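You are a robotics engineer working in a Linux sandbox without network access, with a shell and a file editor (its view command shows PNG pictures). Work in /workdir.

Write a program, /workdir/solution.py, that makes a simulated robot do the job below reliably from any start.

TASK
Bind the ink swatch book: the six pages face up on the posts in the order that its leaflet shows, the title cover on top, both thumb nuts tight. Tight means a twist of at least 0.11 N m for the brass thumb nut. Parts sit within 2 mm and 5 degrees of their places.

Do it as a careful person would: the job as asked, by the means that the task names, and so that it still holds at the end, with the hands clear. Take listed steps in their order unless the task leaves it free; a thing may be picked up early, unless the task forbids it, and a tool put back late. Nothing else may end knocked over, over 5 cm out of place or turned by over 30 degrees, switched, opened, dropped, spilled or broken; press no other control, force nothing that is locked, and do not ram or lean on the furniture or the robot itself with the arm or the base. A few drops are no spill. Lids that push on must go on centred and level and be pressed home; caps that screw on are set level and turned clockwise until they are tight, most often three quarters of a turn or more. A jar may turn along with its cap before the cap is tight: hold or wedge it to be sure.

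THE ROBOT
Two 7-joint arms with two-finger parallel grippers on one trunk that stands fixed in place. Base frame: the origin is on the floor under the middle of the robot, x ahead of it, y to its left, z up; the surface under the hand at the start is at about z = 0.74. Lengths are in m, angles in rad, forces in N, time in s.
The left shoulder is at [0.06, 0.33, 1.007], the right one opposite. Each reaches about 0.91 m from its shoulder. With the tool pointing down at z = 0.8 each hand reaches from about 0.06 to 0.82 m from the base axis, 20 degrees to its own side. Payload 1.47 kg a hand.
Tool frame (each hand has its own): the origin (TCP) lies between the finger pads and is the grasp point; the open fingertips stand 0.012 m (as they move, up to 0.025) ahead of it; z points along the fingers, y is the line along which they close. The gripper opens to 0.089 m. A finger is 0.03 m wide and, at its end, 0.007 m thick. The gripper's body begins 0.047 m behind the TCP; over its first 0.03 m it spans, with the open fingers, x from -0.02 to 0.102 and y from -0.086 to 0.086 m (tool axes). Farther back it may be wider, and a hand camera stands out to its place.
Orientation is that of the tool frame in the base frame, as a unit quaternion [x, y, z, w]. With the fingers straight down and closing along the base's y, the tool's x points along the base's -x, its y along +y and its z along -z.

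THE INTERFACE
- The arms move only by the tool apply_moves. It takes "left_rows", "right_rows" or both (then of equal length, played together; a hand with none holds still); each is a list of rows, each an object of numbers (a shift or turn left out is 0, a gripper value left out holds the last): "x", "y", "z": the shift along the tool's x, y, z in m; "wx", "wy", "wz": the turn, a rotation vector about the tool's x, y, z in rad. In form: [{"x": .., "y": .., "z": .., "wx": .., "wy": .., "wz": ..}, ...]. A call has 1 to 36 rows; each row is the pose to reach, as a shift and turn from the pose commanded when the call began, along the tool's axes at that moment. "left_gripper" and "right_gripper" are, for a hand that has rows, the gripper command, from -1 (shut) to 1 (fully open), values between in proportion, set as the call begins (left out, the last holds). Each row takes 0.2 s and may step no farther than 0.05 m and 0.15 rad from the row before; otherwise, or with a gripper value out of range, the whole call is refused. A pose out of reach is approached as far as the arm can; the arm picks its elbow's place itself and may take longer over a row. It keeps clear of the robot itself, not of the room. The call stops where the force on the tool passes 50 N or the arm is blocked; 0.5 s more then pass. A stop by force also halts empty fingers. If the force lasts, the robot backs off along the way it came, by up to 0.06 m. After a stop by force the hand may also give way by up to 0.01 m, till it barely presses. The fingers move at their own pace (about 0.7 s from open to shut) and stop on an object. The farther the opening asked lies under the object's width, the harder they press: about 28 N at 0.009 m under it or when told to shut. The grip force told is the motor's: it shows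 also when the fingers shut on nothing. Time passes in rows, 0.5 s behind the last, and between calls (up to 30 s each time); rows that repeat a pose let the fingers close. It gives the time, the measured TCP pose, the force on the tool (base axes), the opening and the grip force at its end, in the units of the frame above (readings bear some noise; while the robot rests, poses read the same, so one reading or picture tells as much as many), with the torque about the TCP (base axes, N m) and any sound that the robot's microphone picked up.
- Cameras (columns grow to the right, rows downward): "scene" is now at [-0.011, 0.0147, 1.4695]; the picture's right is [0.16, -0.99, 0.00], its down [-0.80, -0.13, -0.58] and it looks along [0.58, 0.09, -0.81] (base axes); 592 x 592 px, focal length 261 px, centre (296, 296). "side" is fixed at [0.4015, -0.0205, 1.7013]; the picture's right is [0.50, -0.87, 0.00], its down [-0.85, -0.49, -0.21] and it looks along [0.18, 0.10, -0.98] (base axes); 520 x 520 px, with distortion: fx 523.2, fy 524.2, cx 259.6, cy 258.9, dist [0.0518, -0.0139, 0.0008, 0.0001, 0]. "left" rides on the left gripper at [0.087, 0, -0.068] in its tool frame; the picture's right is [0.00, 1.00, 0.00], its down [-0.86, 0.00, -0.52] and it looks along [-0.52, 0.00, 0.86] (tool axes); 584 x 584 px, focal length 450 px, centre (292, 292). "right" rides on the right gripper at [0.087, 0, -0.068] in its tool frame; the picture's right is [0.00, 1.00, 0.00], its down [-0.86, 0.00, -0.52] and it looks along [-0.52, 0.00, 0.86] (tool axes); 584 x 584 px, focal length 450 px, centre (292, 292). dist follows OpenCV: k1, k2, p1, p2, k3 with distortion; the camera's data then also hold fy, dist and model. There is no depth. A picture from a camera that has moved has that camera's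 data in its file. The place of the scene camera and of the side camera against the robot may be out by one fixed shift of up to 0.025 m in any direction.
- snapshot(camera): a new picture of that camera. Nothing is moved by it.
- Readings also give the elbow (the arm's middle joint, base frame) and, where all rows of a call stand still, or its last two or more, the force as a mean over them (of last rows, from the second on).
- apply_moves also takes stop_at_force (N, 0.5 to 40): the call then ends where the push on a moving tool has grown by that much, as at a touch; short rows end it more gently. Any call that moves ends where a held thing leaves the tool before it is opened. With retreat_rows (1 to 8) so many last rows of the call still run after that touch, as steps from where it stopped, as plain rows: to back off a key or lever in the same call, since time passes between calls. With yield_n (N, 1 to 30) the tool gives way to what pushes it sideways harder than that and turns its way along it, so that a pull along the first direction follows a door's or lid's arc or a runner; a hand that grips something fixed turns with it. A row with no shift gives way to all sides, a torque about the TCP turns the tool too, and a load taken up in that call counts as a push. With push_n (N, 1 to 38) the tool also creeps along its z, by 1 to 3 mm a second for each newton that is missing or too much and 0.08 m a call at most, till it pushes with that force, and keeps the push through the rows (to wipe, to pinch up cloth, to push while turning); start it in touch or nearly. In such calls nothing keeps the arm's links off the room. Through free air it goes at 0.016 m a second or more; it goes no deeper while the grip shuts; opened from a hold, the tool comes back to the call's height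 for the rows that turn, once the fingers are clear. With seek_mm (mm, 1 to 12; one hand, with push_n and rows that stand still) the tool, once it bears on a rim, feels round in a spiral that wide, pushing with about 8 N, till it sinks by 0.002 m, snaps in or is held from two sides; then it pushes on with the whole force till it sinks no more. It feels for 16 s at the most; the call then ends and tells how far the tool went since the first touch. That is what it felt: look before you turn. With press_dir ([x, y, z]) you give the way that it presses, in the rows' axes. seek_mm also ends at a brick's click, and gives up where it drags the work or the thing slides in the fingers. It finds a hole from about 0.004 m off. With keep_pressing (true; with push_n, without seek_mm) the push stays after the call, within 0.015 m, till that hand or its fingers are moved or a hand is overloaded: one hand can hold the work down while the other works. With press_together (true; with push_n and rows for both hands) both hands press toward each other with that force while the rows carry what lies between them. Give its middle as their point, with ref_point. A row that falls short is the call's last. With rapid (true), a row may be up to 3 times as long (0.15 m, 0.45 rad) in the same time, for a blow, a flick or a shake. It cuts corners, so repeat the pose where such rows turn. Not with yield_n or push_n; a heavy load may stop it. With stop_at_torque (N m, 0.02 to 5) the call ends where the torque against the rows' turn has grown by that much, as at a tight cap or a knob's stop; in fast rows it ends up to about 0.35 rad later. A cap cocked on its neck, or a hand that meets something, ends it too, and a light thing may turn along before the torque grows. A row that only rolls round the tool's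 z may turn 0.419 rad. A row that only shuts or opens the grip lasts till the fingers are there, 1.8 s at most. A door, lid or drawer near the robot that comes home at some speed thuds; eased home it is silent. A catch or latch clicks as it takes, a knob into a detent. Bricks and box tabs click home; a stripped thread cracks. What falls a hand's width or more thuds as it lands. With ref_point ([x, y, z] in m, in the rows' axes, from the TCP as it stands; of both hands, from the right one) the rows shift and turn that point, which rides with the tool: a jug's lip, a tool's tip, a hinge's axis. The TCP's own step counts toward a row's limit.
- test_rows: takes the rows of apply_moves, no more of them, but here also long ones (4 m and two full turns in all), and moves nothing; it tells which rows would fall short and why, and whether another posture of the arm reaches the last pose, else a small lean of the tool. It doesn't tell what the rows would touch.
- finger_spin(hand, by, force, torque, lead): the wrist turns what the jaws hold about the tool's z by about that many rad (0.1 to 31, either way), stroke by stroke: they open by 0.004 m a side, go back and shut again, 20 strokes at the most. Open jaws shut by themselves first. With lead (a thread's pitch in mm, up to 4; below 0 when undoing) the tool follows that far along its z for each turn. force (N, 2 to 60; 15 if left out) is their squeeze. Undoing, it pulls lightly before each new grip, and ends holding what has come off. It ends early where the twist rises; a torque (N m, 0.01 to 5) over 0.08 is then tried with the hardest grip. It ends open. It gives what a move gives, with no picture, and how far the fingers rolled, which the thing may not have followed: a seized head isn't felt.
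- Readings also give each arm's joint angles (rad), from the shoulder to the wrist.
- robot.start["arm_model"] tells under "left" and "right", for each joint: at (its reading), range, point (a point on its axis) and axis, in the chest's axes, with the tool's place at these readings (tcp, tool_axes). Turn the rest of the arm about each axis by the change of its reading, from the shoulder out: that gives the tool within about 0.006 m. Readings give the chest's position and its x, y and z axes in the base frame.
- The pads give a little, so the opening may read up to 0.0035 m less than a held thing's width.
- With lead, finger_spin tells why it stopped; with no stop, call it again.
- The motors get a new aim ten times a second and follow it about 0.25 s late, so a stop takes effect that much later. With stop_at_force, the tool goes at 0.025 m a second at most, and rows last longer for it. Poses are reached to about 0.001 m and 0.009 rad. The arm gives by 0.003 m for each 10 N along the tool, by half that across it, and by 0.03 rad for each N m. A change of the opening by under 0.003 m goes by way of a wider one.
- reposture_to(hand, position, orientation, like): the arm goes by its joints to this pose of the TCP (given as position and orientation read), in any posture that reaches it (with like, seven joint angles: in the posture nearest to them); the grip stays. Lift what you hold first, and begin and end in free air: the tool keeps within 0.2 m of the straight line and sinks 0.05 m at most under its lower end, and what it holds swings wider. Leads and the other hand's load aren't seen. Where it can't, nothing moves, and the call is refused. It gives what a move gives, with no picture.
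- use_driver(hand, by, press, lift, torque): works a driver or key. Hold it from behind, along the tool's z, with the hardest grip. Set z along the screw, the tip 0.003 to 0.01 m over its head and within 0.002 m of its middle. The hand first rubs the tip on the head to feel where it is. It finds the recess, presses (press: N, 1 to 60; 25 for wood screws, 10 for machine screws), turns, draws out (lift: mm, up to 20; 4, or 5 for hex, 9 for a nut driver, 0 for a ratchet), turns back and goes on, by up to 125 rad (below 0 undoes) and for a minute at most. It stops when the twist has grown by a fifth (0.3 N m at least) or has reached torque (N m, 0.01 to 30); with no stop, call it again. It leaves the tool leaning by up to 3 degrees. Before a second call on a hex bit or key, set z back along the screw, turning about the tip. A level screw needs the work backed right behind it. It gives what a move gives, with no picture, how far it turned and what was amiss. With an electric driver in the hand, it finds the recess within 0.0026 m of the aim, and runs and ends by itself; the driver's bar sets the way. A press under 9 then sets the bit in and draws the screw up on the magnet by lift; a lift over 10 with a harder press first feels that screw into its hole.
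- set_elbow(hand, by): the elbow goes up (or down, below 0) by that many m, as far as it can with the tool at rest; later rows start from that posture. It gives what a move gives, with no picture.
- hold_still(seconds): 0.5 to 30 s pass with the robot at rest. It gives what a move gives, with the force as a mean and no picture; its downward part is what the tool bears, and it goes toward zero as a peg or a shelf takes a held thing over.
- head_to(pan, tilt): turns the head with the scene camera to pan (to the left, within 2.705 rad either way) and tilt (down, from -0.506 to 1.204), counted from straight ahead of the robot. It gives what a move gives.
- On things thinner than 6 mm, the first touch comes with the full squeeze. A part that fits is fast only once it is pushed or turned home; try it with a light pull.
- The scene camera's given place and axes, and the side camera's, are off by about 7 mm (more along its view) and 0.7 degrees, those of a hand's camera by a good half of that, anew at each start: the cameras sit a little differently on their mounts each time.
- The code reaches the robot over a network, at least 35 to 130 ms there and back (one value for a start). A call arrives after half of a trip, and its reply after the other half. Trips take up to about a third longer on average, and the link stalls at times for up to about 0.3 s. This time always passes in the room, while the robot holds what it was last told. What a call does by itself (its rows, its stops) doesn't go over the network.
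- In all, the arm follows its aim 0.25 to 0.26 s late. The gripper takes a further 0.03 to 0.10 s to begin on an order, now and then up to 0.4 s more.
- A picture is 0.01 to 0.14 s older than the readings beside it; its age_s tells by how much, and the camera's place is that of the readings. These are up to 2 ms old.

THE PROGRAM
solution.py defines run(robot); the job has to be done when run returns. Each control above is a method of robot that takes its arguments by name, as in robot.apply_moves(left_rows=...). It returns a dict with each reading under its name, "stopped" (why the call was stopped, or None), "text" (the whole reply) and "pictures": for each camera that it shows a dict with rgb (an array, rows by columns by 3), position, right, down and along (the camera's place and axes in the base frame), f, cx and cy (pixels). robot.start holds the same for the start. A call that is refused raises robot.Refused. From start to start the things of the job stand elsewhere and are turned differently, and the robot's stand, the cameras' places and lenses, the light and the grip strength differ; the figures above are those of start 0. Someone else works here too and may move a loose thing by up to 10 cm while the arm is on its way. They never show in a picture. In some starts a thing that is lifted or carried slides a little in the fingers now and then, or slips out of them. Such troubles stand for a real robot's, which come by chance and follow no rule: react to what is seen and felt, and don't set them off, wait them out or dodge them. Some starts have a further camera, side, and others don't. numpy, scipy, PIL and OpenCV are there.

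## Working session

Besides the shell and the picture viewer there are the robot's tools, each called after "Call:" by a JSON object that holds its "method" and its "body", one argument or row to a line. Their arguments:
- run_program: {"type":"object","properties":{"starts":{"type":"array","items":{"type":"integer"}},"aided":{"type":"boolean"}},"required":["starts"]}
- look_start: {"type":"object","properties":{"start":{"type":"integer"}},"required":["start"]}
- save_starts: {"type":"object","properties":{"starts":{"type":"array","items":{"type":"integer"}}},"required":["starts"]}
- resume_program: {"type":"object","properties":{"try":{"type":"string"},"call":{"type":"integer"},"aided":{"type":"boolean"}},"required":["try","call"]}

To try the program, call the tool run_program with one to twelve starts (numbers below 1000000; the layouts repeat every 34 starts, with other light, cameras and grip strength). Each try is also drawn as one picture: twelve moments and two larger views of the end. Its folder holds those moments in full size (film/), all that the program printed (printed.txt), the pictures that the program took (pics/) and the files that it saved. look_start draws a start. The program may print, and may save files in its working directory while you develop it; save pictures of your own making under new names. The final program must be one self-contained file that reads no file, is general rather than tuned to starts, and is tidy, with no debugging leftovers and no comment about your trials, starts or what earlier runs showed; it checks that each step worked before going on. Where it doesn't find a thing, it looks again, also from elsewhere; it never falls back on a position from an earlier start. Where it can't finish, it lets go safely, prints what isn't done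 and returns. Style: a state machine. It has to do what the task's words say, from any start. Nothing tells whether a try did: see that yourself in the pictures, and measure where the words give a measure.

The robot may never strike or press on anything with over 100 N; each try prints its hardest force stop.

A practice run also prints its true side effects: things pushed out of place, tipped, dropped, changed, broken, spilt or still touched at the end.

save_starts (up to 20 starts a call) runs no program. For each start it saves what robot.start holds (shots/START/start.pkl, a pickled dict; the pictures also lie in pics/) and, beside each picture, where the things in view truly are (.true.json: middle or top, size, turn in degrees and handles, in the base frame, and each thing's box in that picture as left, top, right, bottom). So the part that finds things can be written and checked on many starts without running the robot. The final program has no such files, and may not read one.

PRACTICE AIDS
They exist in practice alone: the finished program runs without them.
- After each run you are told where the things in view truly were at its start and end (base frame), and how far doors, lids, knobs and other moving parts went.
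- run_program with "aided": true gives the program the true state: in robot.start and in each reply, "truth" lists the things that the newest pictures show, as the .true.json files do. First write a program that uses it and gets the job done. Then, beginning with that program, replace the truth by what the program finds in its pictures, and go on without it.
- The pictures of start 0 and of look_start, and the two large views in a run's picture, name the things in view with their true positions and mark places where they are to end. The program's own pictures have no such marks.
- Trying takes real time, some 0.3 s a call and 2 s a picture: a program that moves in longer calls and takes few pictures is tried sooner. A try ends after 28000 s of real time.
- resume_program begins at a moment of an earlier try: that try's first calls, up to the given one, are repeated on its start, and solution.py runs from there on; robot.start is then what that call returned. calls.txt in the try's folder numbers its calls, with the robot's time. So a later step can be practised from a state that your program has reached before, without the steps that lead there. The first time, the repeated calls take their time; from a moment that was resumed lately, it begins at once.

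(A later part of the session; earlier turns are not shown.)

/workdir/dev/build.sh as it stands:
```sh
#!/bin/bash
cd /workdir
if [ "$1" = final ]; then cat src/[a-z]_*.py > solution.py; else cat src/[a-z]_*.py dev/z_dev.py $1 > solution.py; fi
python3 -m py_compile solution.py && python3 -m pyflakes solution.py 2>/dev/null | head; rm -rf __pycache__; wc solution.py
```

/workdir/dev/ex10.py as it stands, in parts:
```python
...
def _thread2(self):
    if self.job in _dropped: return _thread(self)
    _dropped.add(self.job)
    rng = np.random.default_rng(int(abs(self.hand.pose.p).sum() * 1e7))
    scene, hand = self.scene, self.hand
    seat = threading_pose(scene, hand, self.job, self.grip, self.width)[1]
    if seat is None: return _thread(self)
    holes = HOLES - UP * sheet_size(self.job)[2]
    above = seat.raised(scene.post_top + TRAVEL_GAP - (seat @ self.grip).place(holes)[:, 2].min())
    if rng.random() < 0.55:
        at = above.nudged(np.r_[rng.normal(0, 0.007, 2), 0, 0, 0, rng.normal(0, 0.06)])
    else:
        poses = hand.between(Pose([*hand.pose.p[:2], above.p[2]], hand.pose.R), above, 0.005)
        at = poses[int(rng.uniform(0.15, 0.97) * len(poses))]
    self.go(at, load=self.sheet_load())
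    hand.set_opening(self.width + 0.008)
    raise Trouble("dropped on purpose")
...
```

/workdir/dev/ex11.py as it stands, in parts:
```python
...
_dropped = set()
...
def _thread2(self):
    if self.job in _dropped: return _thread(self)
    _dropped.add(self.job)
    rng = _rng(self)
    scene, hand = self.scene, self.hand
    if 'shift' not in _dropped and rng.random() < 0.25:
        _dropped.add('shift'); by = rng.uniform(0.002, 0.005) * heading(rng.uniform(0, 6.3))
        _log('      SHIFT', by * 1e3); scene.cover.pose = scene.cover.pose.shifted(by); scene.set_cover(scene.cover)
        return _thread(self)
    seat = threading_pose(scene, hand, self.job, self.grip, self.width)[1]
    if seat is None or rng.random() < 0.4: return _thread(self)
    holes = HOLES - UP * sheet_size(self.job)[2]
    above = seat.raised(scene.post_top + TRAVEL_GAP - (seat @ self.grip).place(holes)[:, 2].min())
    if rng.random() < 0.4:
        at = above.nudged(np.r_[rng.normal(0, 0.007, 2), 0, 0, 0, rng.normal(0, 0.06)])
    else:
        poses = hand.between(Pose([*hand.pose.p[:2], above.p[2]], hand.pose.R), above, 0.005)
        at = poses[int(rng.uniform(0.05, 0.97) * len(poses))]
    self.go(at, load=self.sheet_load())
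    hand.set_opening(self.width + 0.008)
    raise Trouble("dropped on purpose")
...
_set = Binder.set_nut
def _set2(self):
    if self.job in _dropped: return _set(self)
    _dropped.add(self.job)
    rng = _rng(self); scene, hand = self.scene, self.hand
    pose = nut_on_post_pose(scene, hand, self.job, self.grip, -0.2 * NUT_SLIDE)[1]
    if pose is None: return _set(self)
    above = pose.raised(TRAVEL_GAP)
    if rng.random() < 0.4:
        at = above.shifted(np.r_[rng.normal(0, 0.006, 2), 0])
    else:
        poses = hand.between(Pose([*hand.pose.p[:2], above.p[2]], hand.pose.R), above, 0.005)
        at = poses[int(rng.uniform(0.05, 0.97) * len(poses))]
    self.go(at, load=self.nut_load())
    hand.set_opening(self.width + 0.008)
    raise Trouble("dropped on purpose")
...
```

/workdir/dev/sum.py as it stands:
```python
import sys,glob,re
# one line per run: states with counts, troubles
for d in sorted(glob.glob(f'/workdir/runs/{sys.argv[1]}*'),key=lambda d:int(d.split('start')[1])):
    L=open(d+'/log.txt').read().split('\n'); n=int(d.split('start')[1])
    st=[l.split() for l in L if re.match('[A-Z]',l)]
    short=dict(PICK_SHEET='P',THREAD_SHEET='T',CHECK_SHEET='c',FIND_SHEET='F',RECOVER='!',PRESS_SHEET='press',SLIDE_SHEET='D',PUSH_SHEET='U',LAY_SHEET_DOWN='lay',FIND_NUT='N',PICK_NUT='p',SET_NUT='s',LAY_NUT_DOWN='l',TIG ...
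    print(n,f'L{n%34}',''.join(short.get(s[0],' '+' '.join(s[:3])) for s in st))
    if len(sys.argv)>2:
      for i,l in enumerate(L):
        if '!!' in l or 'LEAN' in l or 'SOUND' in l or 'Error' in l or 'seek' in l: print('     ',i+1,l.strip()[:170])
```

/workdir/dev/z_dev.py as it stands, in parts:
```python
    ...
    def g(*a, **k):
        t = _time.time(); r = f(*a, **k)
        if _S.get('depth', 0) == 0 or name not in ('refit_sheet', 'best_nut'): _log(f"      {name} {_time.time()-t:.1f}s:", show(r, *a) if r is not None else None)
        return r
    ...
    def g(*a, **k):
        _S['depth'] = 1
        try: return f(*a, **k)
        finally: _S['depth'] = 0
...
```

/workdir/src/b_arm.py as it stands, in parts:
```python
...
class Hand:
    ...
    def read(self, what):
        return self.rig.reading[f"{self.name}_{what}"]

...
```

```bash
cd /workdir; grep -H "^RECOVER" runs/01[1-9]*/log.txt | grep -v "on purpose" | sed 's/runs\///; s/\/log.txt:RECOVER//; s/real[0-9]* !!//; s/the commanded.*//' | cut -c1-130 | tail -42; sed -n '/c562 /,/c564 /p' runs/019_start208/log.txt | cut -c1-160
```

```text
017_start148 purple t822 c398  the purple sheet is not to be seen
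017_start148 purple t884 c429  the purple sheet is not to be seen
017_start153 title t403 c250  stopped in row 2 (left hand): the held thing left the tool; 
017_start159 black t328 c125  the black sheet is not to be seen
017_start159 black t394 c155  the black sheet is not to be seen
017_start159 black t460 c185  the black sheet is not to be seen
017_start159 black t524 c216  the black sheet is not to be seen
017_start159 black t590 c246  the black sheet is not to be seen
017_start159 black t655 c275  the black sheet is not to be seen
017_start159 black t721 c304  the black sheet is not to be seen
017_start159 black t784 c333  the black sheet is not to be seen
017_start159 black t846 c361  the black sheet is not to be seen
017_start159 black t910 c390  the black sheet is not to be seen
017_start165 green t616 c309  the green sheet is not seen in the hand
017_start165 green t622 c312  the green sheet is not seen in the hand
017_start165 green t626 c315  the green sheet is not seen in the hand
017_start165 green t629 c318  the green sheet is not seen in the hand
017_start165 green t633 c321  the green sheet is not seen in the hand
017_start165 green t637 c324  the green sheet is not seen in the hand
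017_start165 green t640 c327  the green sheet is not seen in the hand
017_start165 green t644 c330  the green sheet is not seen in the hand
017_start165 green t648 c333  the green sheet is not seen in the hand
017_start165 green t652 c336  the green sheet is not seen in the hand
017_start165 green t656 c339  the green sheet is not seen in the hand
017_start165 green t660 c342  the green sheet is not seen in the hand
017_start165 green t663 c345  the green sheet is not seen in the hand
017_start165 green t667 c348  the green sheet is not seen in the hand
018_start136 black t102 c55  stopped in row 2 (right hand): the held thing left the tool; 
018_start136 green t359 c211  stopped in row 13 (left hand): the held thing left the tool; 
018_start165 teal t223 c122  stopped in row 14 (left hand): the held thing left the tool; 
018_start173 teal t278 c143  stopped in row 15 (left hand): the held thing left the tool; 
019_start181 0 t493 c309  stopped in row 2 (left hand): the held thing left the tool; 
019_start187 teal t277 c166  row 2 steps farther than a row can; nothing moved
019_start187 teal t278 c167  the arm fell short of its way
019_start190 title t403 c242  stopped in row 2 (right hand): the held thing left the tool; 
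019_start199 blue t216 c125  the blue sheet is not seen in the hand
019_start199 blue t238 c138  the blue sheet is not seen in the hand
019_start199 teal t346 c237  stopped in row 6 (left hand): the held thing left the tool; 
019_start208 1 t1251 c564  stopped in row 2 (right hand): the held thing left the tool; 
019_start208 1 t1290 c587  stopped in row 11 (right hand): the held thing left the tool; 
019_start208 1 t1373 c631  stopped in row 2 (right hand): the held thing left the tool; 
019_start211 title t462 c326  the title sheet is not seen in the hand
    c562 t1245 apply_ r n2 [676.5 157.7 811.1] y-89 p-60 r0 o19.8 g28 F[-0.4  0.6 -0.2] el[ 33.1 -23.3 107.3] q[ 0.3  1.2  0.5 -1.8]  
LAY_NUT_DOWN 1 t1245 c562 real1919
    c563 t1250 apply_ r n22 [ 493.3 -119.   836.5] y118 p12 r-7 o8.2 g0 F[-0.4 -0.4 -0.7] el[ 15.2 -27.6 128.4] q[ 0.6  0.2 -0.3  1.1]  
    c564 t1251 apply_ r n7 [ 493.2 -119.4  836.3] y118 p12 r-7 o8.2 g0 F[-0.7 -0.7  0.4] el[ 15.2 -27.6 128.4] q[ 0.6  0.2 -0.3  1.1]  STOP stopped in row 2 (ri
```

```bash
cd /workdir; cat > dev/losses.py <<'EOF'
import sys,re,glob
for d in sorted(glob.glob(f'/workdir/runs/{sys.argv[1]}*')):
    L=open(d+'/log.txt').read().split('\n'); plan=None; carried=0; out=[]
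    for i,l in enumerate(L):
        if re.search('plan_(sheet|nut)_(grasp|rescue).*open',l): plan=l
        if re.search(r'gripper=-',l) and ' n1 ' in l: close=i; carried+=1
        if l.startswith('RECOVER') and re.search('left the tool|not seen in the hand',l):
            if L[i-1].startswith('      refit') and i-close>14: continue
            mv=[re.search(r'n(\d+) .* (y\S+ p\S+ r\S+) o([\d.]+) g(\d+)',m) for m in L[close:i] if 'apply_' in m]
            out.append(f"  {l.split()[1]} t{l.split()[2][1:]} "+re.sub(r'.*\] ','',plan.split('then')[0])+' | '+' '.join(f"n{m.group(1)}:o{float(m.group(3)):.0f}g{m.group(4)}" for m in mv[:6])+' '+mv[-1].group(2))
    if out: print(d.split('/')[-1]); print('\n'.join(out[:4]))
EOF
python3 dev/losses.py '01[1-9]'
```

```text
011_start0
  green t280 y-178 p-0 r0 open64 touchFalse  | n1:o52g28 n2:o52g28 n15:o39g0 y-159 p-0 r0
013_start7
  title t237 y109 p-40 r0 open85 touchFalse  | n1:o58g28 n2:o58g28 y109 p-40 r-0
  title t241 y109 p-40 r0 open85 touchFalse  | n1:o58g28 n2:o58g28 n2:o58g28 n6:o58g28 y112 p-40 r0
015_start39
  green t188 y-178 p-0 r0 open64 touchFalse  | n1:o52g26 n2:o52g26 n15:o40g0 y-110 p0 r0
  green t206 y62 p-24 r-2 open64 touchFalse  | n1:o52g27 n2:o52g27 n8:o40g0 y91 p-20 r0
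  red t419 y177 p-0 r0 open64 touchFalse  | n1:o52g27 n2:o52g27 n15:o52g27 n2:o52g27 n2:o52g27 n11:o52g27 y90 p-0 r1
015_start64
  teal t179 y-179 p-0 r0 open64 touchFalse  | n1:o52g28 n2:o52g28 n15:o40g0 y93 p-0 r-0
016_start105
  red t213 y177 p-0 r0 open64 touchFalse  | n1:o52g22 n2:o52g22 n15:o40g0 y91 p-0 r0
  red t260 y-89 p0 r19 open64 touchTrue  | n1:o52g22 n2:o40g0 y-89 p0 r19
016_start123
  purple t137 y178 p-0 r0 open64 touchFalse  | n1:o52g28 n2:o52g28 n15:o52g28 n2:o52g28 n2:o52g28 n2:o52g28 y90 p-0 r-1
017_start140
  teal t233 y142 p10 r0 open64 touchFalse  | n1:o51g21 n2:o40g0 y142 p10 r0
017_start153
  title t403 y69 p-40 r0 open85 touchTrue  | n1:o61g28 n2:o44g1 y69 p-40 r0
018_start136
  black t102 y-25 p-10 r0 open69 touchTrue  | n1:o53g22 n2:o40g0 y-25 p-9 r0
  green t359 y-178 p-0 r0 open64 touchFalse  | n1:o52g22 n2:o52g22 n15:o39g0 y-102 p0 r-0
018_start165
  teal t223 y-179 p-0 r0 open64 touchFalse  | n1:o52g28 n2:o52g28 n14:o40g0 y98 p0 r0
018_start173
  teal t278 y-179 p-0 r0 open64 touchFalse  | n1:o52g28 n2:o52g28 n15:o40g0 y93 p-0 r-2
019_start181
  0 t493 y-153 p-0 r0 open30 touchFalse  | n1:o20g27 n2:o7g0 n22:o7g0 y-158 p1 r1
019_start190
  title t403 y-101 p-18 r-1 open73 touchFalse  | n1:o56g28 n2:o44g0 y-101 p-19 r-1
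019_start199
  blue t216 y-139 p-46 r-7 open64 touchFalse  | n1:o52g25 n2:o40g0 y-138 p-46 r-7
  teal t346 y-179 p-0 r0 open64 touchFalse  | n1:o52g25 n2:o52g25 n15:o52g25 n2:o52g25 n2:o52g25 n2:o52g25 y115 p0 r-0
019_start208
  1 t1251 y-89 p-60 r0 open30 touchFalse  | n1:o20g29 n2:o20g28 n22:o8g0 n7:o8g0 y118 p12 r-7
  1 t1290 y-102 p10 r0 open30 touchFalse  | n1:o20g28 n2:o20g28 n24:o8g0 y-162 p-3 r34
  1 t1373 y180 p-0 r0 open30 touchFalse  | n1:o20g28 n2:o7g0 n10:o8g0 y180 p-1 r-0
019_start211
  title t462 y109 p-40 r0 open85 touchFalse  | n1:o58g28 n2:o44g0 y109 p-40 r0
```

```bash
cd /workdir; for a in "208 c631" "181 c309"; do set -- $a; n=$(grep -n "^RECOVER.*$2" runs/019_start$1/log.txt | cut -d: -f1); sed -n "$((n-22)),$((n+12))p" runs/019_start$1/log.txt | grep -v "LOOK\|brass_sp\|measure_cover" | sed 's/el\[.*q\[[^]]*\]//; s/apply_ //' | cut -c1-170 | tail -19; echo; done
```

```text
    c620 t1360 r n13 [600.4   9.1 869.3] y90 p-0 r-0 o88.9 g0 F[ 0.8 -0.5  0.3]  gripper=1.0 
    c622 t1364 r n13 [602.7  19.9 869. ] y-180 p-5 r0 o88.9 g0 F[ 0.   0.3 -0.8]  gripper=1.0 
    c624 t1366 r n8 [450.8 165.2 805. ] y180 p0 r0 o29.6 g0 F[1. 0. 0.]  gripper=-0.33 
      best_nut 0.0s: [451.3 165.2 748.6] tilt0.0 az152 s0.96/1.00 T[452. 165. 745.] yaw-176.0 tilt0 T[617.  52. 778.] yaw-111.0 tilt0
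    c626 t1367 r n2 [451.8 165.8 786. ] y-180 p0 r-0 o29.6 g0 F[-0.7 -0.8 -0.2]   
    c627 t1370 r n10 [451.5 165.  768.6] y180 p-0 r0 o29.6 g0 F[0.3 0.  0.1]  t_force=3.5 
    c628 t1371 r n1 [451.5 165.  768.6] y180 p-0 r0 o19.9 g28 F[0.5 0.2 0.5]  gripper=-0.82 
      best_nut 0.0s: [451.3 165.2 748.6] tilt0.0 az167 s0.82/0.70 T[452. 165. 746.] yaw-176.0 tilt1 T[617.  52. 778.] yaw-111.0 tilt0
    c630 t1372 r n2 [451.3 164.8 798. ] y180 p-0 r0 o7.1 g0 F[-0.9 -0.4  1.1]   
SET_NUT 1 t1372 c630 real2079
    c631 t1373 r n10 [453.4 166.  813.6] y180 p-1 r-0 o7.6 g0 F[ 0.6 -0.1  2.9]   STOP stopped in row 2 (right hand): the held thing left the tool; the commanded pose is 
RECOVER 1 t1373 c631 real2080 !! stopped in row 2 (right hand): the held thing left the tool; the commanded pose is now the measured one
    c632 t1374 r n2 [449.5 164.2 835.4] y180 p-0 r0 o7.6 g0 F[ 0.1 -0.4  0.2]   
CHOOSE 1 t1374 c632 real2081
FIND_NUT 1 t1374 c632 real2081
    c633 t1378 r n14 [453.8 165.1 827.4] y80 p-0 r-0 o88.7 g0 F[-0.3  0.8 -0.5]  gripper=1.0 
    c635 t1381 r n14 [454.  165.9 826.7] y180 p-0 r0 o88.7 g0 F[0.4 0.6 1.1]  gripper=1.0 
    c637 t1386 r n17 [453.2 166.9 826.7] y-60 p0 r-0 o88.7 g0 F[0.3 0.  0. ]  gripper=1.0 
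    c638 t1387 set_el r n0 [452.7 166.7 826.6] y-60 p0 r-0 o88.7 g0 F[ 0.1  0.7 -0.4]  by=0.02 

    c297 t478 r n17 [ 557.9 -356.5  969.9] y180 p0 r-0 o89.0 g0 F[-0.7  0.2  0.2]   
    c298 t481 l n13 [550.2  32.  868.6] y-90 p0 r-0 o89.0 g0 F[-0.4 -0.4 -0.6]  gripper=1.0 
    c300 t484 l n13 [553.   19.6 869. ] y-180 p-5 r-0 o89.0 g0 F[-0.8  0.8  0.5]  gripper=1.0 
    c302 t486 l n5 [586.6  60.7 838.8] y-153 p0 r0 o29.6 g0 F[0.2 0.6 0.4]  gripper=-0.33 
      best_nut 0.0s: [577.2  56.6 782.7] tilt46.2 az27 s0.72/1.00 T[363.  91. 745.] yaw103.0 tilt0 T[577.  56. 781.] yaw105.0 tilt46
    c304 t488 l n2 [586.9  61.2 821.8] y-153 p0 r0 o29.6 g0 F[ 0.  -0.4 -1. ]   
    c305 t490 l n10 [585.4  60.7 803.6] y-153 p0 r0 o29.6 g0 F[-0.3 -0.4 -0.2]  t_force=3.5 
    c306 t491 l n1 [585.4  60.7 803.6] y-153 p0 r0 o20.3 g27 F[ 0.  -0.1 -0.4]  gripper=-0.82 
      best_nut 0.0s: [577.   56.  782.7] tilt46.2 az27 s0.71/0.81 T[363.  91. 745.] yaw103.0 tilt0 T[576.  56. 781.] yaw105.0 tilt46
    c308 t492 l n2 [586.   60.9 834.3] y-153 p-0 r0 o7.3 g0 F[-0.3 -0.4  0.1]   
LAY_NUT_DOWN 0 t492 c308 real909
    c309 t493 l n22 [587.7  67.1 833.6] y-158 p1 r1 o7.3 g0 F[ 1.2  0.7 -0.5]   STOP stopped in row 2 (left hand): the held thing left the tool; the commanded pose is now
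RECOVER 0 t493 c309 real911 !! stopped in row 2 (left hand): the held thing left the tool; the commanded pose is now the measured one
    c310 t494 l n2 [586.6  63.5 863.8] y-158 p1 r1 o7.3 g0 F[ 0.4 -0.7  0.5]   
CHOOSE 0 t494 c310 real912
FIND_NUT 0 t494 c310 real912
    c311 t499 l n20 [577.9  63.2 857.4] y60 p0 r0 o88.6 g0 F[ 0.1 -1.2 -0.6]  gripper=1.0 
    c313 t503 l n17 [579.   62.3 858.6] y180 p-0 r0 o88.6 g0 F[ 0.2 -0.8  0.2]  gripper=1.0 
    c315 t507 l n17 [578.4  63.6 858. ] y-60 p0 r-0 o88.6 g0 F[0.9 0.4 0.8]  gripper=1.0 
```

```bash
cd /workdir; python3 - <<'EOF'
s=open('dev/ex11.py').read()
s=s.replace("rng.random() < 0.25:","rng.random() < 0.05:").replace("seat is None or rng.random() < 0.4","seat is None or rng.random() < 0.45")
s=s.replace('''    if self.job in _dropped: return _set(self)
    _dropped.add(self.job)
''','''    if (self.job, 2) in _dropped: return _set(self)
    _dropped.add((self.job, 2) if self.job in _dropped else self.job)
''')
s=s.replace("    if rng.random() < 0.4:\n        at = above.shifted","    if rng.random() < 0.55:\n        at = above.shifted").replace("rng.normal(0, 0.006, 2)","rng.normal(0, 0.012, 2)")
open('dev/ex11.py','w').write(s)
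EOF
dev/build.sh dev/ex11.py
```

```text
  2258  13509 115509 solution.py
```

Call:
{"method": "run_program", "body": {
  "starts": [216,219,222,225,228,231,234,237,240,243,246,248],
  "aided": true
}}

```text
start 216: the program ran to its end; ended at 1200 s after 563 calls; force stops 0; side effects: none; picture: runs/020_start216/film.png
truly, at the start (base frame, m): black swatch page middle [0.54, -0.23, 0.761], turned 3.0 degrees; purple swatch page middle [0.54, 0.085, 0.761], turned -2.0 degrees; blue swatch page middle [0.54, -0.315, 0.761], turned 178.0 degrees; teal swatch page middle [0.54, 0.255, 0.761], turned 1.0 degrees; green swatch page middle [0.54, 0.17, 0.761], turned -178.0 degrees; red swatch page middle [0.54, -0.145, 0.761], turned -3.0 degrees; title cover middle [0.66, 0.05, 0.761], turned -93.0 degrees; brass thumb nut middle [0.625, -0.134, 0.757], turned 86.0 degrees; brass thumb nut middle [0.453, -0.273, 0.75], turned -90.0 degrees; post cover middle [0.55, -0.03, 0.767], turned -90.0 degrees; grey project board middle [0.585, -0.03, 0.75], turned -90.0 degrees
truly, at the end (base frame, m): black swatch page middle [0.55, -0.031, 0.756], turned -89.0 degrees; purple swatch page middle [0.55, -0.031, 0.759], turned -89.0 degrees; blue swatch page middle [0.55, -0.031, 0.761], turned -89.0 degrees; teal swatch page middle [0.55, -0.03, 0.764], turned -89.0 degrees; green swatch page middle [0.55, -0.031, 0.766], turned -90.0 degrees; red swatch page middle [0.55, -0.031, 0.768], turned -89.0 degrees; title cover middle [0.55, -0.031, 0.771], turned -89.0 degrees; brass thumb nut middle [0.567, -0.062, 0.778], turned -134.0 degrees; brass thumb nut middle [0.567, 0.002, 0.778], turned 170.0 degrees; address label middle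 [0.526, 0.66, 0.815], turned -90.0 degrees; label feeder middle [0.566, 0.66, 0.777], turned -90.0 degrees; post cover middle [0.55, -0.031, 0.767], turned -90.0 degrees; swatch book leaflet middle [0.869, 0.068, 0.873], turned -87.0 degrees; grey project board middle [0.585, -0.03, 0.75], turned -90.0 degrees

start 219: the program ran to its end; ended at 951 s after 404 calls; force stops 0; side effects: none; picture: runs/020_start219/film.png
truly, at the start (base frame, m): black swatch page middle [0.54, -0.23, 0.761], turned 3.0 degrees; purple swatch page middle [0.54, 0.085, 0.761], turned -2.0 degrees; blue swatch page middle [0.54, -0.315, 0.761], turned 178.0 degrees; teal swatch page middle [0.54, 0.255, 0.761], turned 1.0 degrees; green swatch page middle [0.54, 0.17, 0.761], turned -178.0 degrees; red swatch page middle [0.54, -0.145, 0.761], turned -3.0 degrees; title cover middle [0.66, 0.05, 0.761], turned -93.0 degrees; brass thumb nut middle [0.72, -0.082, 0.747], turned 38.0 degrees; brass thumb nut middle [0.625, -0.347, 0.757], turned 103.0 degrees; post cover middle [0.55, -0.03, 0.767], turned -90.0 degrees; grey project board middle [0.585, -0.03, 0.75], turned -90.0 degrees; swatch book leaflet middle [0.868, -0.002, 0.873], turned -90.0 degrees
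truly, at the end (base frame, m): black swatch page middle [0.55, -0.03, 0.756], turned -90.0 degrees; purple swatch page middle [0.55, -0.03, 0.759], turned -90.0 degrees; blue swatch page middle [0.55, -0.03, 0.761], turned -90.0 degrees; teal swatch page middle [0.55, -0.03, 0.764], turned -90.0 degrees; green swatch page middle [0.55, -0.031, 0.766], turned -90.0 degrees; red swatch page middle [0.551, -0.03, 0.768], turned -89.0 degrees; title cover middle [0.551, -0.03, 0.771], turned -89.0 degrees; brass thumb nut middle [0.567, 0.002, 0.778], turned 143.0 degrees; brass thumb nut middle [0.567, -0.062, 0.778], turned -166.0 degrees; address label middle [0.525, 0.66, 0.815], turned -90.0 degrees; label feeder middle [0.566, 0.66, 0.777], turned -90.0 degrees; post cover middle [0.55, -0.03, 0.767], turned -89.0 degrees; grey project board middle [0.585, -0.03, 0.75], turned -90.0 degrees

start 222: the program ran to its end; ended at 1119 s after 494 calls; force stops 0; side effects: none; picture: runs/020_start222/film.png
truly, at the start (base frame, m): black swatch page middle [0.59, -0.13, 0.761], turned 3.0 degrees; purple swatch page middle [0.59, 0.185, 0.761], turned -2.0 degrees; blue swatch page middle [0.59, -0.215, 0.761], turned 178.0 degrees; teal swatch page middle [0.59, 0.355, 0.761], turned 1.0 degrees; green swatch page middle [0.59, 0.27, 0.761], turned -178.0 degrees; red swatch page middle [0.59, -0.045, 0.761], turned -3.0 degrees; title cover middle [0.71, 0.15, 0.761], turned -93.0 degrees; brass thumb nut middle [0.486, -0.199, 0.745], turned -102.0 degrees; brass thumb nut middle [0.73, -0.102, 0.757], turned 33.0 degrees; post cover middle [0.6, 0.07, 0.767], turned -90.0 degrees; grey project board middle [0.635, 0.07, 0.75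], turned -90.0 degrees
truly, at the end (base frame, m): black swatch page middle [0.599, 0.069, 0.756], turned -89.0 degrees; purple swatch page middle [0.599, 0.07, 0.759], turned -89.0 degrees; blue swatch page middle [0.6, 0.069, 0.761], turned -89.0 degrees; teal swatch page middle [0.6, 0.069, 0.764], turned -89.0 degrees; green swatch page middle [0.599, 0.069, 0.766], turned -89.0 degrees; red swatch page middle [0.599, 0.07, 0.768], turned -89.0 degrees; title cover middle [0.6, 0.069, 0.771], turned -88.0 degrees; brass thumb nut middle [0.617, 0.038, 0.778], turned 8.0 degrees; brass thumb nut middle [0.617, 0.102, 0.778], turned 23.0 degrees; address label middle [0.576, 0.76, 0.815], turned -90.0 degrees; label feeder middle [0.616, 0.76, 0.777], turned -90.0 degrees; post cover middle [0.6, 0.07, 0.767], turned -89.0 degrees; grey project board middle [0.635, 0.07, 0.75], turned -90.0 degrees

start 225: the program ran to its end; ended at 1331 s after 551 calls; force stops 0; side effects: none; picture: runs/020_start225/film.png
truly, at the start (base frame, m): black swatch page middle [0.59, -0.13, 0.761], turned 3.0 degrees; purple swatch page middle [0.59, 0.185, 0.761], turned -2.0 degrees; blue swatch page middle [0.59, -0.215, 0.761], turned 178.0 degrees; teal swatch page middle [0.59, 0.355, 0.761], turned 1.0 degrees; green swatch page middle [0.59, 0.27, 0.761], turned -178.0 degrees; red swatch page middle [0.59, -0.045, 0.761], turned -3.0 degrees; title cover middle [0.71, 0.15, 0.761], turned -93.0 degrees; brass thumb nut middle [0.683, -0.248, 0.757], turned -120.0 degrees; brass thumb nut middle [0.499, 0.111, 0.75], turned 90.0 degrees; post cover middle [0.6, 0.07, 0.767], turned -90.0 degrees; grey project board middle [0.635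, 0.07, 0.75], turned -90.0 degrees
truly, at the end (base frame, m): black swatch page middle [0.6, 0.07, 0.756], turned -89.0 degrees; purple swatch page middle [0.6, 0.07, 0.759], turned -89.0 degrees; blue swatch page middle [0.6, 0.07, 0.761], turned -89.0 degrees; teal swatch page middle [0.6, 0.069, 0.764], turned -89.0 degrees; green swatch page middle [0.6, 0.071, 0.766], turned -89.0 degrees; red swatch page middle [0.6, 0.07, 0.768], turned -89.0 degrees; title cover middle [0.6, 0.07, 0.771], turned -90.0 degrees; brass thumb nut middle [0.617, 0.102, 0.778], turned -148.0 degrees; brass thumb nut middle [0.617, 0.038, 0.778], turned -92.0 degrees; address label middle [0.575, 0.76, 0.815], turned -90.0 degrees; label feeder middle [0.616, 0.76, 0.777], turned -90.0 degrees; post cover middle [0.6, 0.07, 0.767], turned -89.0 degrees; grey project board middle [0.635, 0.07, 0.75], turned -90.0 degrees

start 228: the program ran to its end; ended at 1142 s after 533 calls; force stops 0; side effects: none; picture: runs/020_start228/film.png
truly, at the start (base frame, m): black swatch page middle [0.59, -0.18, 0.761], turned 3.0 degrees; purple swatch page middle [0.59, 0.135, 0.761], turned -2.0 degrees; blue swatch page middle [0.59, -0.265, 0.761], turned 178.0 degrees; teal swatch page middle [0.59, 0.305, 0.761], turned 1.0 degrees; green swatch page middle [0.59, 0.22, 0.761], turned -178.0 degrees; red swatch page middle [0.59, -0.095, 0.761], turned -3.0 degrees; title cover middle [0.71, 0.1, 0.761], turned -93.0 degrees; brass thumb nut middle [0.529, 0.027, 0.757], turned 168.0 degrees; brass thumb nut middle [0.722, 0.015, 0.757], turned -86.0 degrees; post cover middle [0.6, 0.02, 0.767], turned -90.0 degrees; grey project board middle [0.635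, 0.02, 0.75], turned -90.0 degrees
truly, at the end (base frame, m): black swatch page middle [0.6, 0.019, 0.756], turned -89.0 degrees; purple swatch page middle [0.6, 0.019, 0.759], turned -89.0 degrees; blue swatch page middle [0.6, 0.02, 0.761], turned -89.0 degrees; teal swatch page middle [0.6, 0.02, 0.764], turned -89.0 degrees; green swatch page middle [0.6, 0.02, 0.766], turned -89.0 degrees; red swatch page middle [0.6, 0.019, 0.768], turned -89.0 degrees; title cover middle [0.6, 0.02, 0.771], turned -89.0 degrees; brass thumb nut middle [0.617, 0.052, 0.778], turned -108.0 degrees; brass thumb nut middle [0.617, -0.012, 0.778], turned 16.0 degrees; address label middle [0.575, 0.71, 0.815], turned -90.0 degrees; label feeder middle [0.616, 0.71, 0.777], turned -90.0 degrees; post cover middle [0.6, 0.02, 0.767], turned -90.0 degrees; grey project board middle [0.635, 0.02, 0.75], turned -90.0 degrees

start 231: the program ran to its end; ended at 1038 s after 464 calls; force stops 0; side effects: none; picture: runs/020_start231/film.png
truly, at the start (base frame, m): black swatch page middle [0.54, -0.08, 0.761], turned 3.0 degrees; purple swatch page middle [0.54, 0.235, 0.761], turned -2.0 degrees; blue swatch page middle [0.54, -0.165, 0.761], turned 178.0 degrees; teal swatch page middle [0.54, 0.405, 0.761], turned 1.0 degrees; green swatch page middle [0.54, 0.32, 0.761], turned -178.0 degrees; red swatch page middle [0.54, 0.005, 0.761], turned -3.0 degrees; title cover middle [0.66, 0.2, 0.761], turned -93.0 degrees; brass thumb nut middle [0.674, 0.037, 0.757], turned -164.0 degrees; brass thumb nut middle [0.49, 0.165, 0.757], turned 24.0 degrees; post cover middle [0.55, 0.12, 0.767], turned -90.0 degrees; grey project board middle [0.585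, 0.12, 0.75], turned -90.0 degrees
truly, at the end (base frame, m): black swatch page middle [0.55, 0.119, 0.756], turned -89.0 degrees; purple swatch page middle [0.55, 0.119, 0.759], turned -89.0 degrees; blue swatch page middle [0.55, 0.119, 0.761], turned -89.0 degrees; teal swatch page middle [0.55, 0.119, 0.764], turned -89.0 degrees; green swatch page middle [0.55, 0.119, 0.766], turned -89.0 degrees; red swatch page middle [0.55, 0.12, 0.768], turned -89.0 degrees; title cover middle [0.55, 0.12, 0.771], turned -90.0 degrees; brass thumb nut middle [0.567, 0.087, 0.778], turned -14.0 degrees; brass thumb nut middle [0.566, 0.151, 0.778], turned -1.0 degrees; address label middle [0.526, 0.81, 0.815], turned -90.0 degrees; label feeder middle [0.566, 0.81, 0.777], turned -90.0 degrees; post cover middle [0.55, 0.119, 0.767], turned -89.0 degrees; grey project board middle [0.585, 0.119, 0.75], turned -90.0 degrees

start 234: the program ran to its end; ended at 1138 s after 513 calls; force stops 0; side effects: none; picture: runs/020_start234/film.png
truly, at the start (base frame, m): black swatch page middle [0.59, -0.13, 0.761], turned 3.0 degrees; purple swatch page middle [0.59, 0.185, 0.761], turned -2.0 degrees; blue swatch page middle [0.59, -0.215, 0.761], turned 178.0 degrees; teal swatch page middle [0.59, 0.355, 0.761], turned 1.0 degrees; green swatch page middle [0.59, 0.27, 0.761], turned -178.0 degrees; red swatch page middle [0.59, -0.045, 0.761], turned -3.0 degrees; title cover middle [0.71, 0.15, 0.761], turned -93.0 degrees; brass thumb nut middle [0.741, 0.02, 0.757], turned 168.0 degrees; brass thumb nut middle [0.772, 0.139, 0.745], turned -35.0 degrees; post cover middle [0.6, 0.07, 0.767], turned -90.0 degrees; grey project board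 middle [0.635, 0.07, 0.75], turned -90.0 degrees
truly, at the end (base frame, m): black swatch page middle [0.6, 0.071, 0.756], turned -90.0 degrees; purple swatch page middle [0.6, 0.071, 0.759], turned -90.0 degrees; blue swatch page middle [0.6, 0.07, 0.761], turned -89.0 degrees; teal swatch page middle [0.6, 0.07, 0.764], turned -89.0 degrees; green swatch page middle [0.601, 0.071, 0.766], turned -89.0 degrees; red swatch page middle [0.6, 0.071, 0.768], turned -90.0 degrees; title cover middle [0.601, 0.071, 0.771], turned -89.0 degrees; brass thumb nut middle [0.617, 0.103, 0.778], turned -127.0 degrees; brass thumb nut middle [0.617, 0.039, 0.778], turned 48.0 degrees; address label middle [0.575, 0.76, 0.815], turned -90.0 degrees; label feeder middle [0.616, 0.76, 0.777], turned -90.0 degrees; post cover middle [0.6, 0.07, 0.767], turned -89.0 degrees; grey project board middle [0.635, 0.07, 0.75], turned -90.0 degrees

start 237: the program ran to its end; ended at 1276 s after 643 calls; force stops 0; side effects: none; picture: runs/020_start237/film.png
truly, at the start (base frame, m): black swatch page middle [0.59, -0.23, 0.761], turned 3.0 degrees; purple swatch page middle [0.59, 0.085, 0.761], turned -2.0 degrees; blue swatch page middle [0.59, -0.315, 0.761], turned 178.0 degrees; teal swatch page middle [0.59, 0.255, 0.761], turned 1.0 degrees; green swatch page middle [0.59, 0.17, 0.761], turned -178.0 degrees; red swatch page middle [0.59, -0.145, 0.761], turned -3.0 degrees; title cover middle [0.71, 0.05, 0.761], turned -93.0 degrees; brass thumb nut middle [0.734, -0.249, 0.757], turned -177.0 degrees; brass thumb nut middle [0.525, -0.088, 0.757], turned -108.0 degrees; post cover middle [0.6, -0.03, 0.767], turned -90.0 degrees; grey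 project board middle [0.635, -0.03, 0.75], turned -90.0 degrees
truly, at the end (base frame, m): black swatch page middle [0.6, -0.03, 0.756], turned -89.0 degrees; purple swatch page middle [0.599, -0.03, 0.759], turned -89.0 degrees; blue swatch page middle [0.599, -0.03, 0.761], turned -89.0 degrees; teal swatch page middle [0.6, -0.031, 0.764], turned -89.0 degrees; green swatch page middle [0.599, -0.03, 0.766], turned -89.0 degrees; red swatch page middle [0.599, -0.03, 0.768], turned -89.0 degrees; title cover middle [0.6, -0.03, 0.771], turned -89.0 degrees; brass thumb nut middle [0.617, -0.062, 0.778], turned -161.0 degrees; brass thumb nut middle [0.617, 0.002, 0.778], turned -131.0 degrees; address label middle [0.575, 0.66, 0.815], turned -90.0 degrees; label feeder middle [0.616, 0.66, 0.777], turned -90.0 degrees; post cover middle [0.6, -0.03, 0.767], turned -89.0 degrees; grey project board middle [0.635, -0.03, 0.75], turned -90.0 degrees

start 240: the program ran to its end; ended at 1270 s after 569 calls; force stops 0; side effects: none; picture: runs/020_start240/film.png
truly, at the start (base frame, m): black swatch page middle [0.59, -0.13, 0.761], turned 3.0 degrees; purple swatch page middle [0.59, 0.185, 0.761], turned -2.0 degrees; blue swatch page middle [0.59, -0.215, 0.761], turned 178.0 degrees; teal swatch page middle [0.59, 0.355, 0.761], turned 1.0 degrees; green swatch page middle [0.59, 0.27, 0.761], turned -178.0 degrees; red swatch page middle [0.59, -0.045, 0.761], turned -3.0 degrees; title cover middle [0.71, 0.15, 0.761], turned -93.0 degrees; brass thumb nut middle [0.532, 0.124, 0.757], turned -163.0 degrees; brass thumb nut middle [0.737, 0.294, 0.757], turned -104.0 degrees; post cover middle [0.6, 0.07, 0.767], turned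 -90.0 degrees; grey project board middle [0.635, 0.07, 0.75], turned -90.0 degrees
truly, at the end (base frame, m): black swatch page middle [0.601, 0.07, 0.756], turned -89.0 degrees; purple swatch page middle [0.601, 0.069, 0.759], turned -89.0 degrees; blue swatch page middle [0.6, 0.07, 0.761], turned -89.0 degrees; teal swatch page middle [0.601, 0.07, 0.764], turned -90.0 degrees; green swatch page middle [0.6, 0.07, 0.766], turned -90.0 degrees; red swatch page middle [0.6, 0.07, 0.768], turned -89.0 degrees; title cover middle [0.6, 0.07, 0.771], turned -89.0 degrees; brass thumb nut middle [0.617, 0.038, 0.778], turned -177.0 degrees; brass thumb nut middle [0.617, 0.102, 0.778], turned -131.0 degrees; address label middle [0.576, 0.76, 0.815], turned -90.0 degrees; label feeder middle [0.616, 0.76, 0.777], turned -90.0 degrees; post cover middle [0.6, 0.07, 0.767], turned -90.0 degrees; grey project board middle [0.635, 0.07, 0.75], turned -90.0 degrees

start 243: the program ran to its end; ended at 1276 s after 557 calls; force stops 0; side effects: none; picture: runs/020_start243/film.png
truly, at the start (base frame, m): black swatch page middle [0.59, -0.28, 0.761], turned 3.0 degrees; purple swatch page middle [0.59, 0.035, 0.761], turned -2.0 degrees; blue swatch page middle [0.59, -0.365, 0.761], turned 178.0 degrees; teal swatch page middle [0.59, 0.205, 0.761], turned 1.0 degrees; green swatch page middle [0.59, 0.12, 0.761], turned -178.0 degrees; red swatch page middle [0.59, -0.195, 0.761], turned -3.0 degrees; title cover middle [0.71, 0.0, 0.761], turned -93.0 degrees; brass thumb nut middle [0.673, -0.156, 0.757], turned -14.0 degrees; brass thumb nut middle [0.752, -0.168, 0.757], turned -152.0 degrees; post cover middle [0.6, -0.08, 0.767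], turned -90.0 degrees; grey project board middle [0.635, -0.08, 0.75], turned -90.0 degrees
truly, at the end (base frame, m): black swatch page middle [0.599, -0.08, 0.756], turned -89.0 degrees; purple swatch page middle [0.599, -0.08, 0.759], turned -89.0 degrees; blue swatch page middle [0.599, -0.08, 0.761], turned -90.0 degrees; teal swatch page middle [0.599, -0.08, 0.764], turned -90.0 degrees; green swatch page middle [0.599, -0.08, 0.766], turned -90.0 degrees; red swatch page middle [0.599, -0.08, 0.768], turned -90.0 degrees; title cover middle [0.599, -0.08, 0.771], turned -90.0 degrees; brass thumb nut middle [0.616, -0.048, 0.778], turned -42.0 degrees; brass thumb nut middle [0.616, -0.112, 0.778], turned -103.0 degrees; address label middle [0.575, 0.61, 0.815], turned -90.0 degrees; label feeder middle [0.616, 0.61, 0.777], turned -90.0 degrees; post cover middle [0.599, -0.08, 0.767], turned -89.0 degrees; grey project board middle [0.634, -0.08, 0.75], turned -90.0 degrees

start 246: the program ran to its end; ended at 1077 s after 464 calls; force stops 0; side effects: none; picture: runs/020_start246/film.png
truly, at the start (base frame, m): black swatch page middle [0.59, -0.28, 0.761], turned 3.0 degrees; purple swatch page middle [0.59, 0.035, 0.761], turned -2.0 degrees; blue swatch page middle [0.59, -0.365, 0.761], turned 178.0 degrees; teal swatch page middle [0.59, 0.205, 0.761], turned 1.0 degrees; green swatch page middle [0.59, 0.12, 0.761], turned -178.0 degrees; red swatch page middle [0.59, -0.195, 0.761], turned -3.0 degrees; title cover middle [0.71, 0.0, 0.761], turned -93.0 degrees; brass thumb nut middle [0.667, -0.153, 0.757], turned 91.0 degrees; brass thumb nut middle [0.513, -0.141, 0.757], turned 62.0 degrees; post cover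 middle [0.6, -0.08, 0.767], turned -90.0 degrees; grey project board middle [0.635, -0.08, 0.75], turned -90.0 degrees
truly, at the end (base frame, m): black swatch page middle [0.6, -0.08, 0.756], turned -89.0 degrees; purple swatch page middle [0.6, -0.079, 0.759], turned -89.0 degrees; blue swatch page middle [0.6, -0.08, 0.761], turned -90.0 degrees; teal swatch page middle [0.6, -0.08, 0.764], turned -90.0 degrees; green swatch page middle [0.6, -0.079, 0.766], turned -90.0 degrees; red swatch page middle [0.6, -0.079, 0.768], turned -90.0 degrees; title cover middle [0.6, -0.079, 0.771], turned -90.0 degrees; brass thumb nut middle [0.617, -0.112, 0.778], turned 50.0 degrees; brass thumb nut middle [0.617, -0.048, 0.778], turned 84.0 degrees; address label middle [0.575, 0.61, 0.815], turned -90.0 degrees; label feeder middle [0.616, 0.61, 0.777], turned -90.0 degrees; post cover middle [0.6, -0.08, 0.767], turned -89.0 degrees; grey project board middle [0.635, -0.08, 0.75], turned -90.0 degrees

start 248: the program ran to its end; ended at 1345 s after 632 calls; force stops 0; side effects: none; picture: runs/020_start248/film.png
truly, at the start (base frame, m): black swatch page middle [0.59, -0.13, 0.761], turned 3.0 degrees; purple swatch page middle [0.59, 0.185, 0.761], turned -2.0 degrees; blue swatch page middle [0.59, -0.215, 0.761], turned 178.0 degrees; teal swatch page middle [0.59, 0.355, 0.761], turned 1.0 degrees; green swatch page middle [0.59, 0.27, 0.761], turned -178.0 degrees; red swatch page middle [0.59, -0.045, 0.761], turned -3.0 degrees; title cover middle [0.71, 0.15, 0.761], turned -93.0 degrees; brass thumb nut middle [0.769, -0.03, 0.748], turned 100.0 degrees; brass thumb nut middle [0.516, 0.056, 0.757], turned -166.0 degrees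; post cover middle [0.6, 0.07, 0.767], turned -90.0 degrees; grey project board middle [0.635, 0.07, 0.75], turned -90.0 degrees
truly, at the end (base frame, m): black swatch page middle [0.6, 0.071, 0.756], turned -90.0 degrees; purple swatch page middle [0.6, 0.071, 0.759], turned -89.0 degrees; blue swatch page middle [0.6, 0.071, 0.761], turned -90.0 degrees; teal swatch page middle [0.6, 0.07, 0.764], turned -90.0 degrees; green swatch page middle [0.601, 0.07, 0.766], turned -89.0 degrees; red swatch page middle [0.601, 0.07, 0.768], turned -89.0 degrees; title cover middle [0.6, 0.07, 0.771], turned -89.0 degrees; brass thumb nut middle [0.617, 0.038, 0.778], turned 89.0 degrees; brass thumb nut middle [0.617, 0.102, 0.778], turned 59.0 degrees; address label middle [0.575, 0.76, 0.815], turned -90.0 degrees; label feeder middle [0.616, 0.76, 0.777], turned -90.0 degrees; post cover middle [0.6, 0.07, 0.767], turned -89.0 degrees; grey project board middle [0.635, 0.07, 0.75], turned -90.0 degrees
```

```bash
cd /workdir; python3 dev/sum.py 020 | sed 's/S R C C//' | cut -c1-330; grep -c BUG runs/020*/log.txt | grep -v ':0'; python3 dev/losses.py 020; grep -c "plan_nut_rescue" runs/020*/log.txt | grep -v ":0"; grep -h "LEAN" runs/020*/log.txt | sort | uniq -c | sort -rn | head -5
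```

```text
216 L12  PT!FPTc PT!FPTc PT!FPTc PTc PT!FPTc PT BACK_OFF red t284T BACK_OFF red t289T BACK_OFF red t295T BACK_OFF red t301Tc FIND_POSTS red t308c PT!FPPTc Npl! NplNps! NplNps! Npso o Nps! Nps! NplNplNplNpso o o t t I. END t1200 real2157
219 L15  PTc PTc PTc PTc PT!FPTcpressc PT!FPUFPTc PT!FPUFc Nps! Nps! NplNpso o o Nps! NplNps! Npso o o t t I. END t951 real1806
222 L18  PT BACK_OFF black t93Tc PT!FPTc PTc PTc PT!FPT BACK_OFF green t235Tc PT!FPTc PTc Nps! Nps! N o o o Npl! Npl!l!l!l!lNpl! Nps! NplNps! NplNpso o o t t I. END t1119 real1903
225 L21  PTc PT!FPUFPTc PT!FPT!FPUFPTc PT!FPPTc PT!FPUFP!FPTc PT!FPUFc PT!FPFPUFPTc Nps! NplNplNps! Npso o o NplNps! Nps! Npso o o t t I. END t1331 real2342
228 L24  PT BACK_OFF black t90T BACK_OFF black t94T BACK_OFF black t99T BACK_OFF black t104T BACK_OFF black t109T BACK_OFF black t114lay FIND_POSTS black t123FPTc PT!FPTc PTc PT!FPFPT BACK_OFF teal t277Tc PTc PT!FPUFPTc PTc Nps! NplNps! NplNpso o o Nps! NplNps! NplNpso o t t I. END t1142 real2039
231 L27  PT BACK_OFF black t91Tc PT!FPT BACK_OFF purple t154Tc PT!FPTc PTc PT!FPUFPT BACK_OFF green t290Tc PT!FPFPPFPTc PTc Nps! Nps! N o o o Nps! Nps! NplNpso o o t t I. END t1038 real1918
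234 L30  PT!FPFPTc PT BACK_OFF purple t162Tc PT!FPUFc PT!FPT BACK_OFF teal t268Tc PT!FPUFPT!FPUFc PT!FPTc PT!FPTc Nps! Nps! NplNpso o o Nps! Nps! NplNpso o o t t I. END t1138 real2087
237 L33  PT!FPTc PT BACK_OFF purple t137T BACK_OFF purple t144T BACK_OFF purple t148T BACK_OFF purple t153T BACK_OFF purple t157T BACK_OFF purple t163lay FIND_POSTS purple t172FPTc PT!FPUFPTc PT!FPTc PT!FPT!FPTc PTc PT BACK_OFF title t435T BACK_OFF title t442T BACK_OFF title t448Tc FIND_POSTS title t459c Nps! Nps! Nps! Nps! Npso
240 L2  PT!FPTc PT!FPUFPT!Fc PT!FPTc PT!FPUFPTc PT!FPT BACK_OFF green t340Tc PT!FPTc PTc Nps! Nps! NpNpso o Nps! N NplNplNps! Np! Np! Np! NplNpso o o t t I. END t1270 real2186
243 L5  PTc PT!FPTc PT!FPFPUFP!T!FPTc PT!FPTc PT!FPUFPUFPUFPPUFP!FPFPUFPTc PT!FPT BACK_OFF red t537Tc PT BACK_OFF title t564Tc Nps! NplNplNplNps! Npso o Nps! Nps! N o o o t t I. END t1276 real2310
246 L8  PTc PT!FPUFPTc PTc PT!FPFPFPTc FIND_POSTS teal t257c PTc PTc PT!Fc Nps! NplNplNps! NplNpso o o Nps! Nps! Npso o o t t I. END t1077 real1854
248 L10  PT BACK_OFF black t89Tc PT!FPUFPTc PTc PT!FPFPFPUFPFPTc PFPT!FPUFPT BACK_OFF green t379Tc PT!FPTc PT BACK_OFF title t447Tc Nps! NplNplNplNps! Npso o o Npl! Nps! Npl! NplNplNps! Npso o o t t I. END t1345 real2298
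020_start216
  0 t414 y0 p15 r0 open30 touchFalse  | n1:o20g28 n2:o20g27 n22:o8g0 y-151 p-3 r46
020_start222
  1 t635 y135 p-70 r0 open30 touchFalse  | n1:o20g22 n2:o20g22 n18:o9g0 y126 p-43 r-13
  1 t724 y-89 p15 r0 open30 touchFalse  | n1:o20g22 n2:o20g22 n22:o8g0 y170 p-5 r44
020_start225
  blue t209 y64 p-30 r0 open69 touchFalse  | n1:o54g28 n2:o54g28 n8:o40g0 y97 p-29 r0
  green t384 y-93 p-0 r0 open64 touchTrue  | n1:o52g28 n2:o40g0 y-93 p0 r-0
020_start234
  green t341 y-90 p-0 r0 open64 touchTrue  | n1:o52g28 n2:o52g27 n2:o52g28 n3:o52g28 n2:o40g0 y-91 p0 r1
020_start237
  green t366 y-150 p-6 r0 open64 touchFalse  | n1:o52g28 n2:o52g28 n11:o40g0 y-117 p-5 r-5
  0 t569 y180 p-0 r0 open30 touchFalse  | n1:o20g28 n2:o12g3 n3:o8g0 y-180 p-0 r-0
  0 t612 y180 p-0 r0 open30 touchFalse  | n1:o20g28 n2:o12g2 n3:o9g0 y-180 p0 r0
020_start240
  purple t174 y-90 p-0 r0 open64 touchTrue  | n1:o52g28 n2:o52g28 n2:o52g28 n4:o52g28 n2:o52g28 n18:o40g0 y-90 p-0 r1
020_start243
  blue t192 y-178 p-40 r0 open69 touchTrue  | n1:o52g28 n2:o52g28 n2:o52g27 n2:o40g0 n13:o40g0 y-178 p-40 r0
  teal t228 y-179 p-0 r0 open64 touchFalse  | n1:o52g28 n2:o52g28 n15:o40g0 y134 p-0 r-0
  green t276 y-178 p-0 r0 open64 touchFalse  | n1:o52g28 n2:o52g28 n15:o40g0 y-90 p-0 r-1
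  green t409 y74 p-38 r-4 open75 touchTrue  | n1:o54g28 n2:o40g0 y74 p-38 r-4
020_start248
  teal t209 y-179 p-0 r0 open64 touchFalse  | n1:o52g27 n2:o52g27 n14:o40g0 y131 p-0 r0
  1 t899 y-176 p-25 r0 open30 touchFalse  | n1:o20g26 n2:o20g27 n18:o7g0 y90 p-65 r0
  1 t988 y180 p-0 r0 open30 touchFalse  | n1:o20g27 n2:o20g27 n20:o9g0 y78 p0 r-0
runs/020_start216/log.txt:1
runs/020_start225/log.txt:1
runs/020_start243/log.txt:1
runs/020_start248/log.txt:2
      2       LEAN the right forearm leant on something, up to 57 N
      2       LEAN the right forearm leant on something, up to 27 N
      1       LEAN the right forearm leant on something, up to 74 N
      1       LEAN the right forearm leant on something, up to 70 N
      1       LEAN the right forearm leant on something, up to 7 N
```

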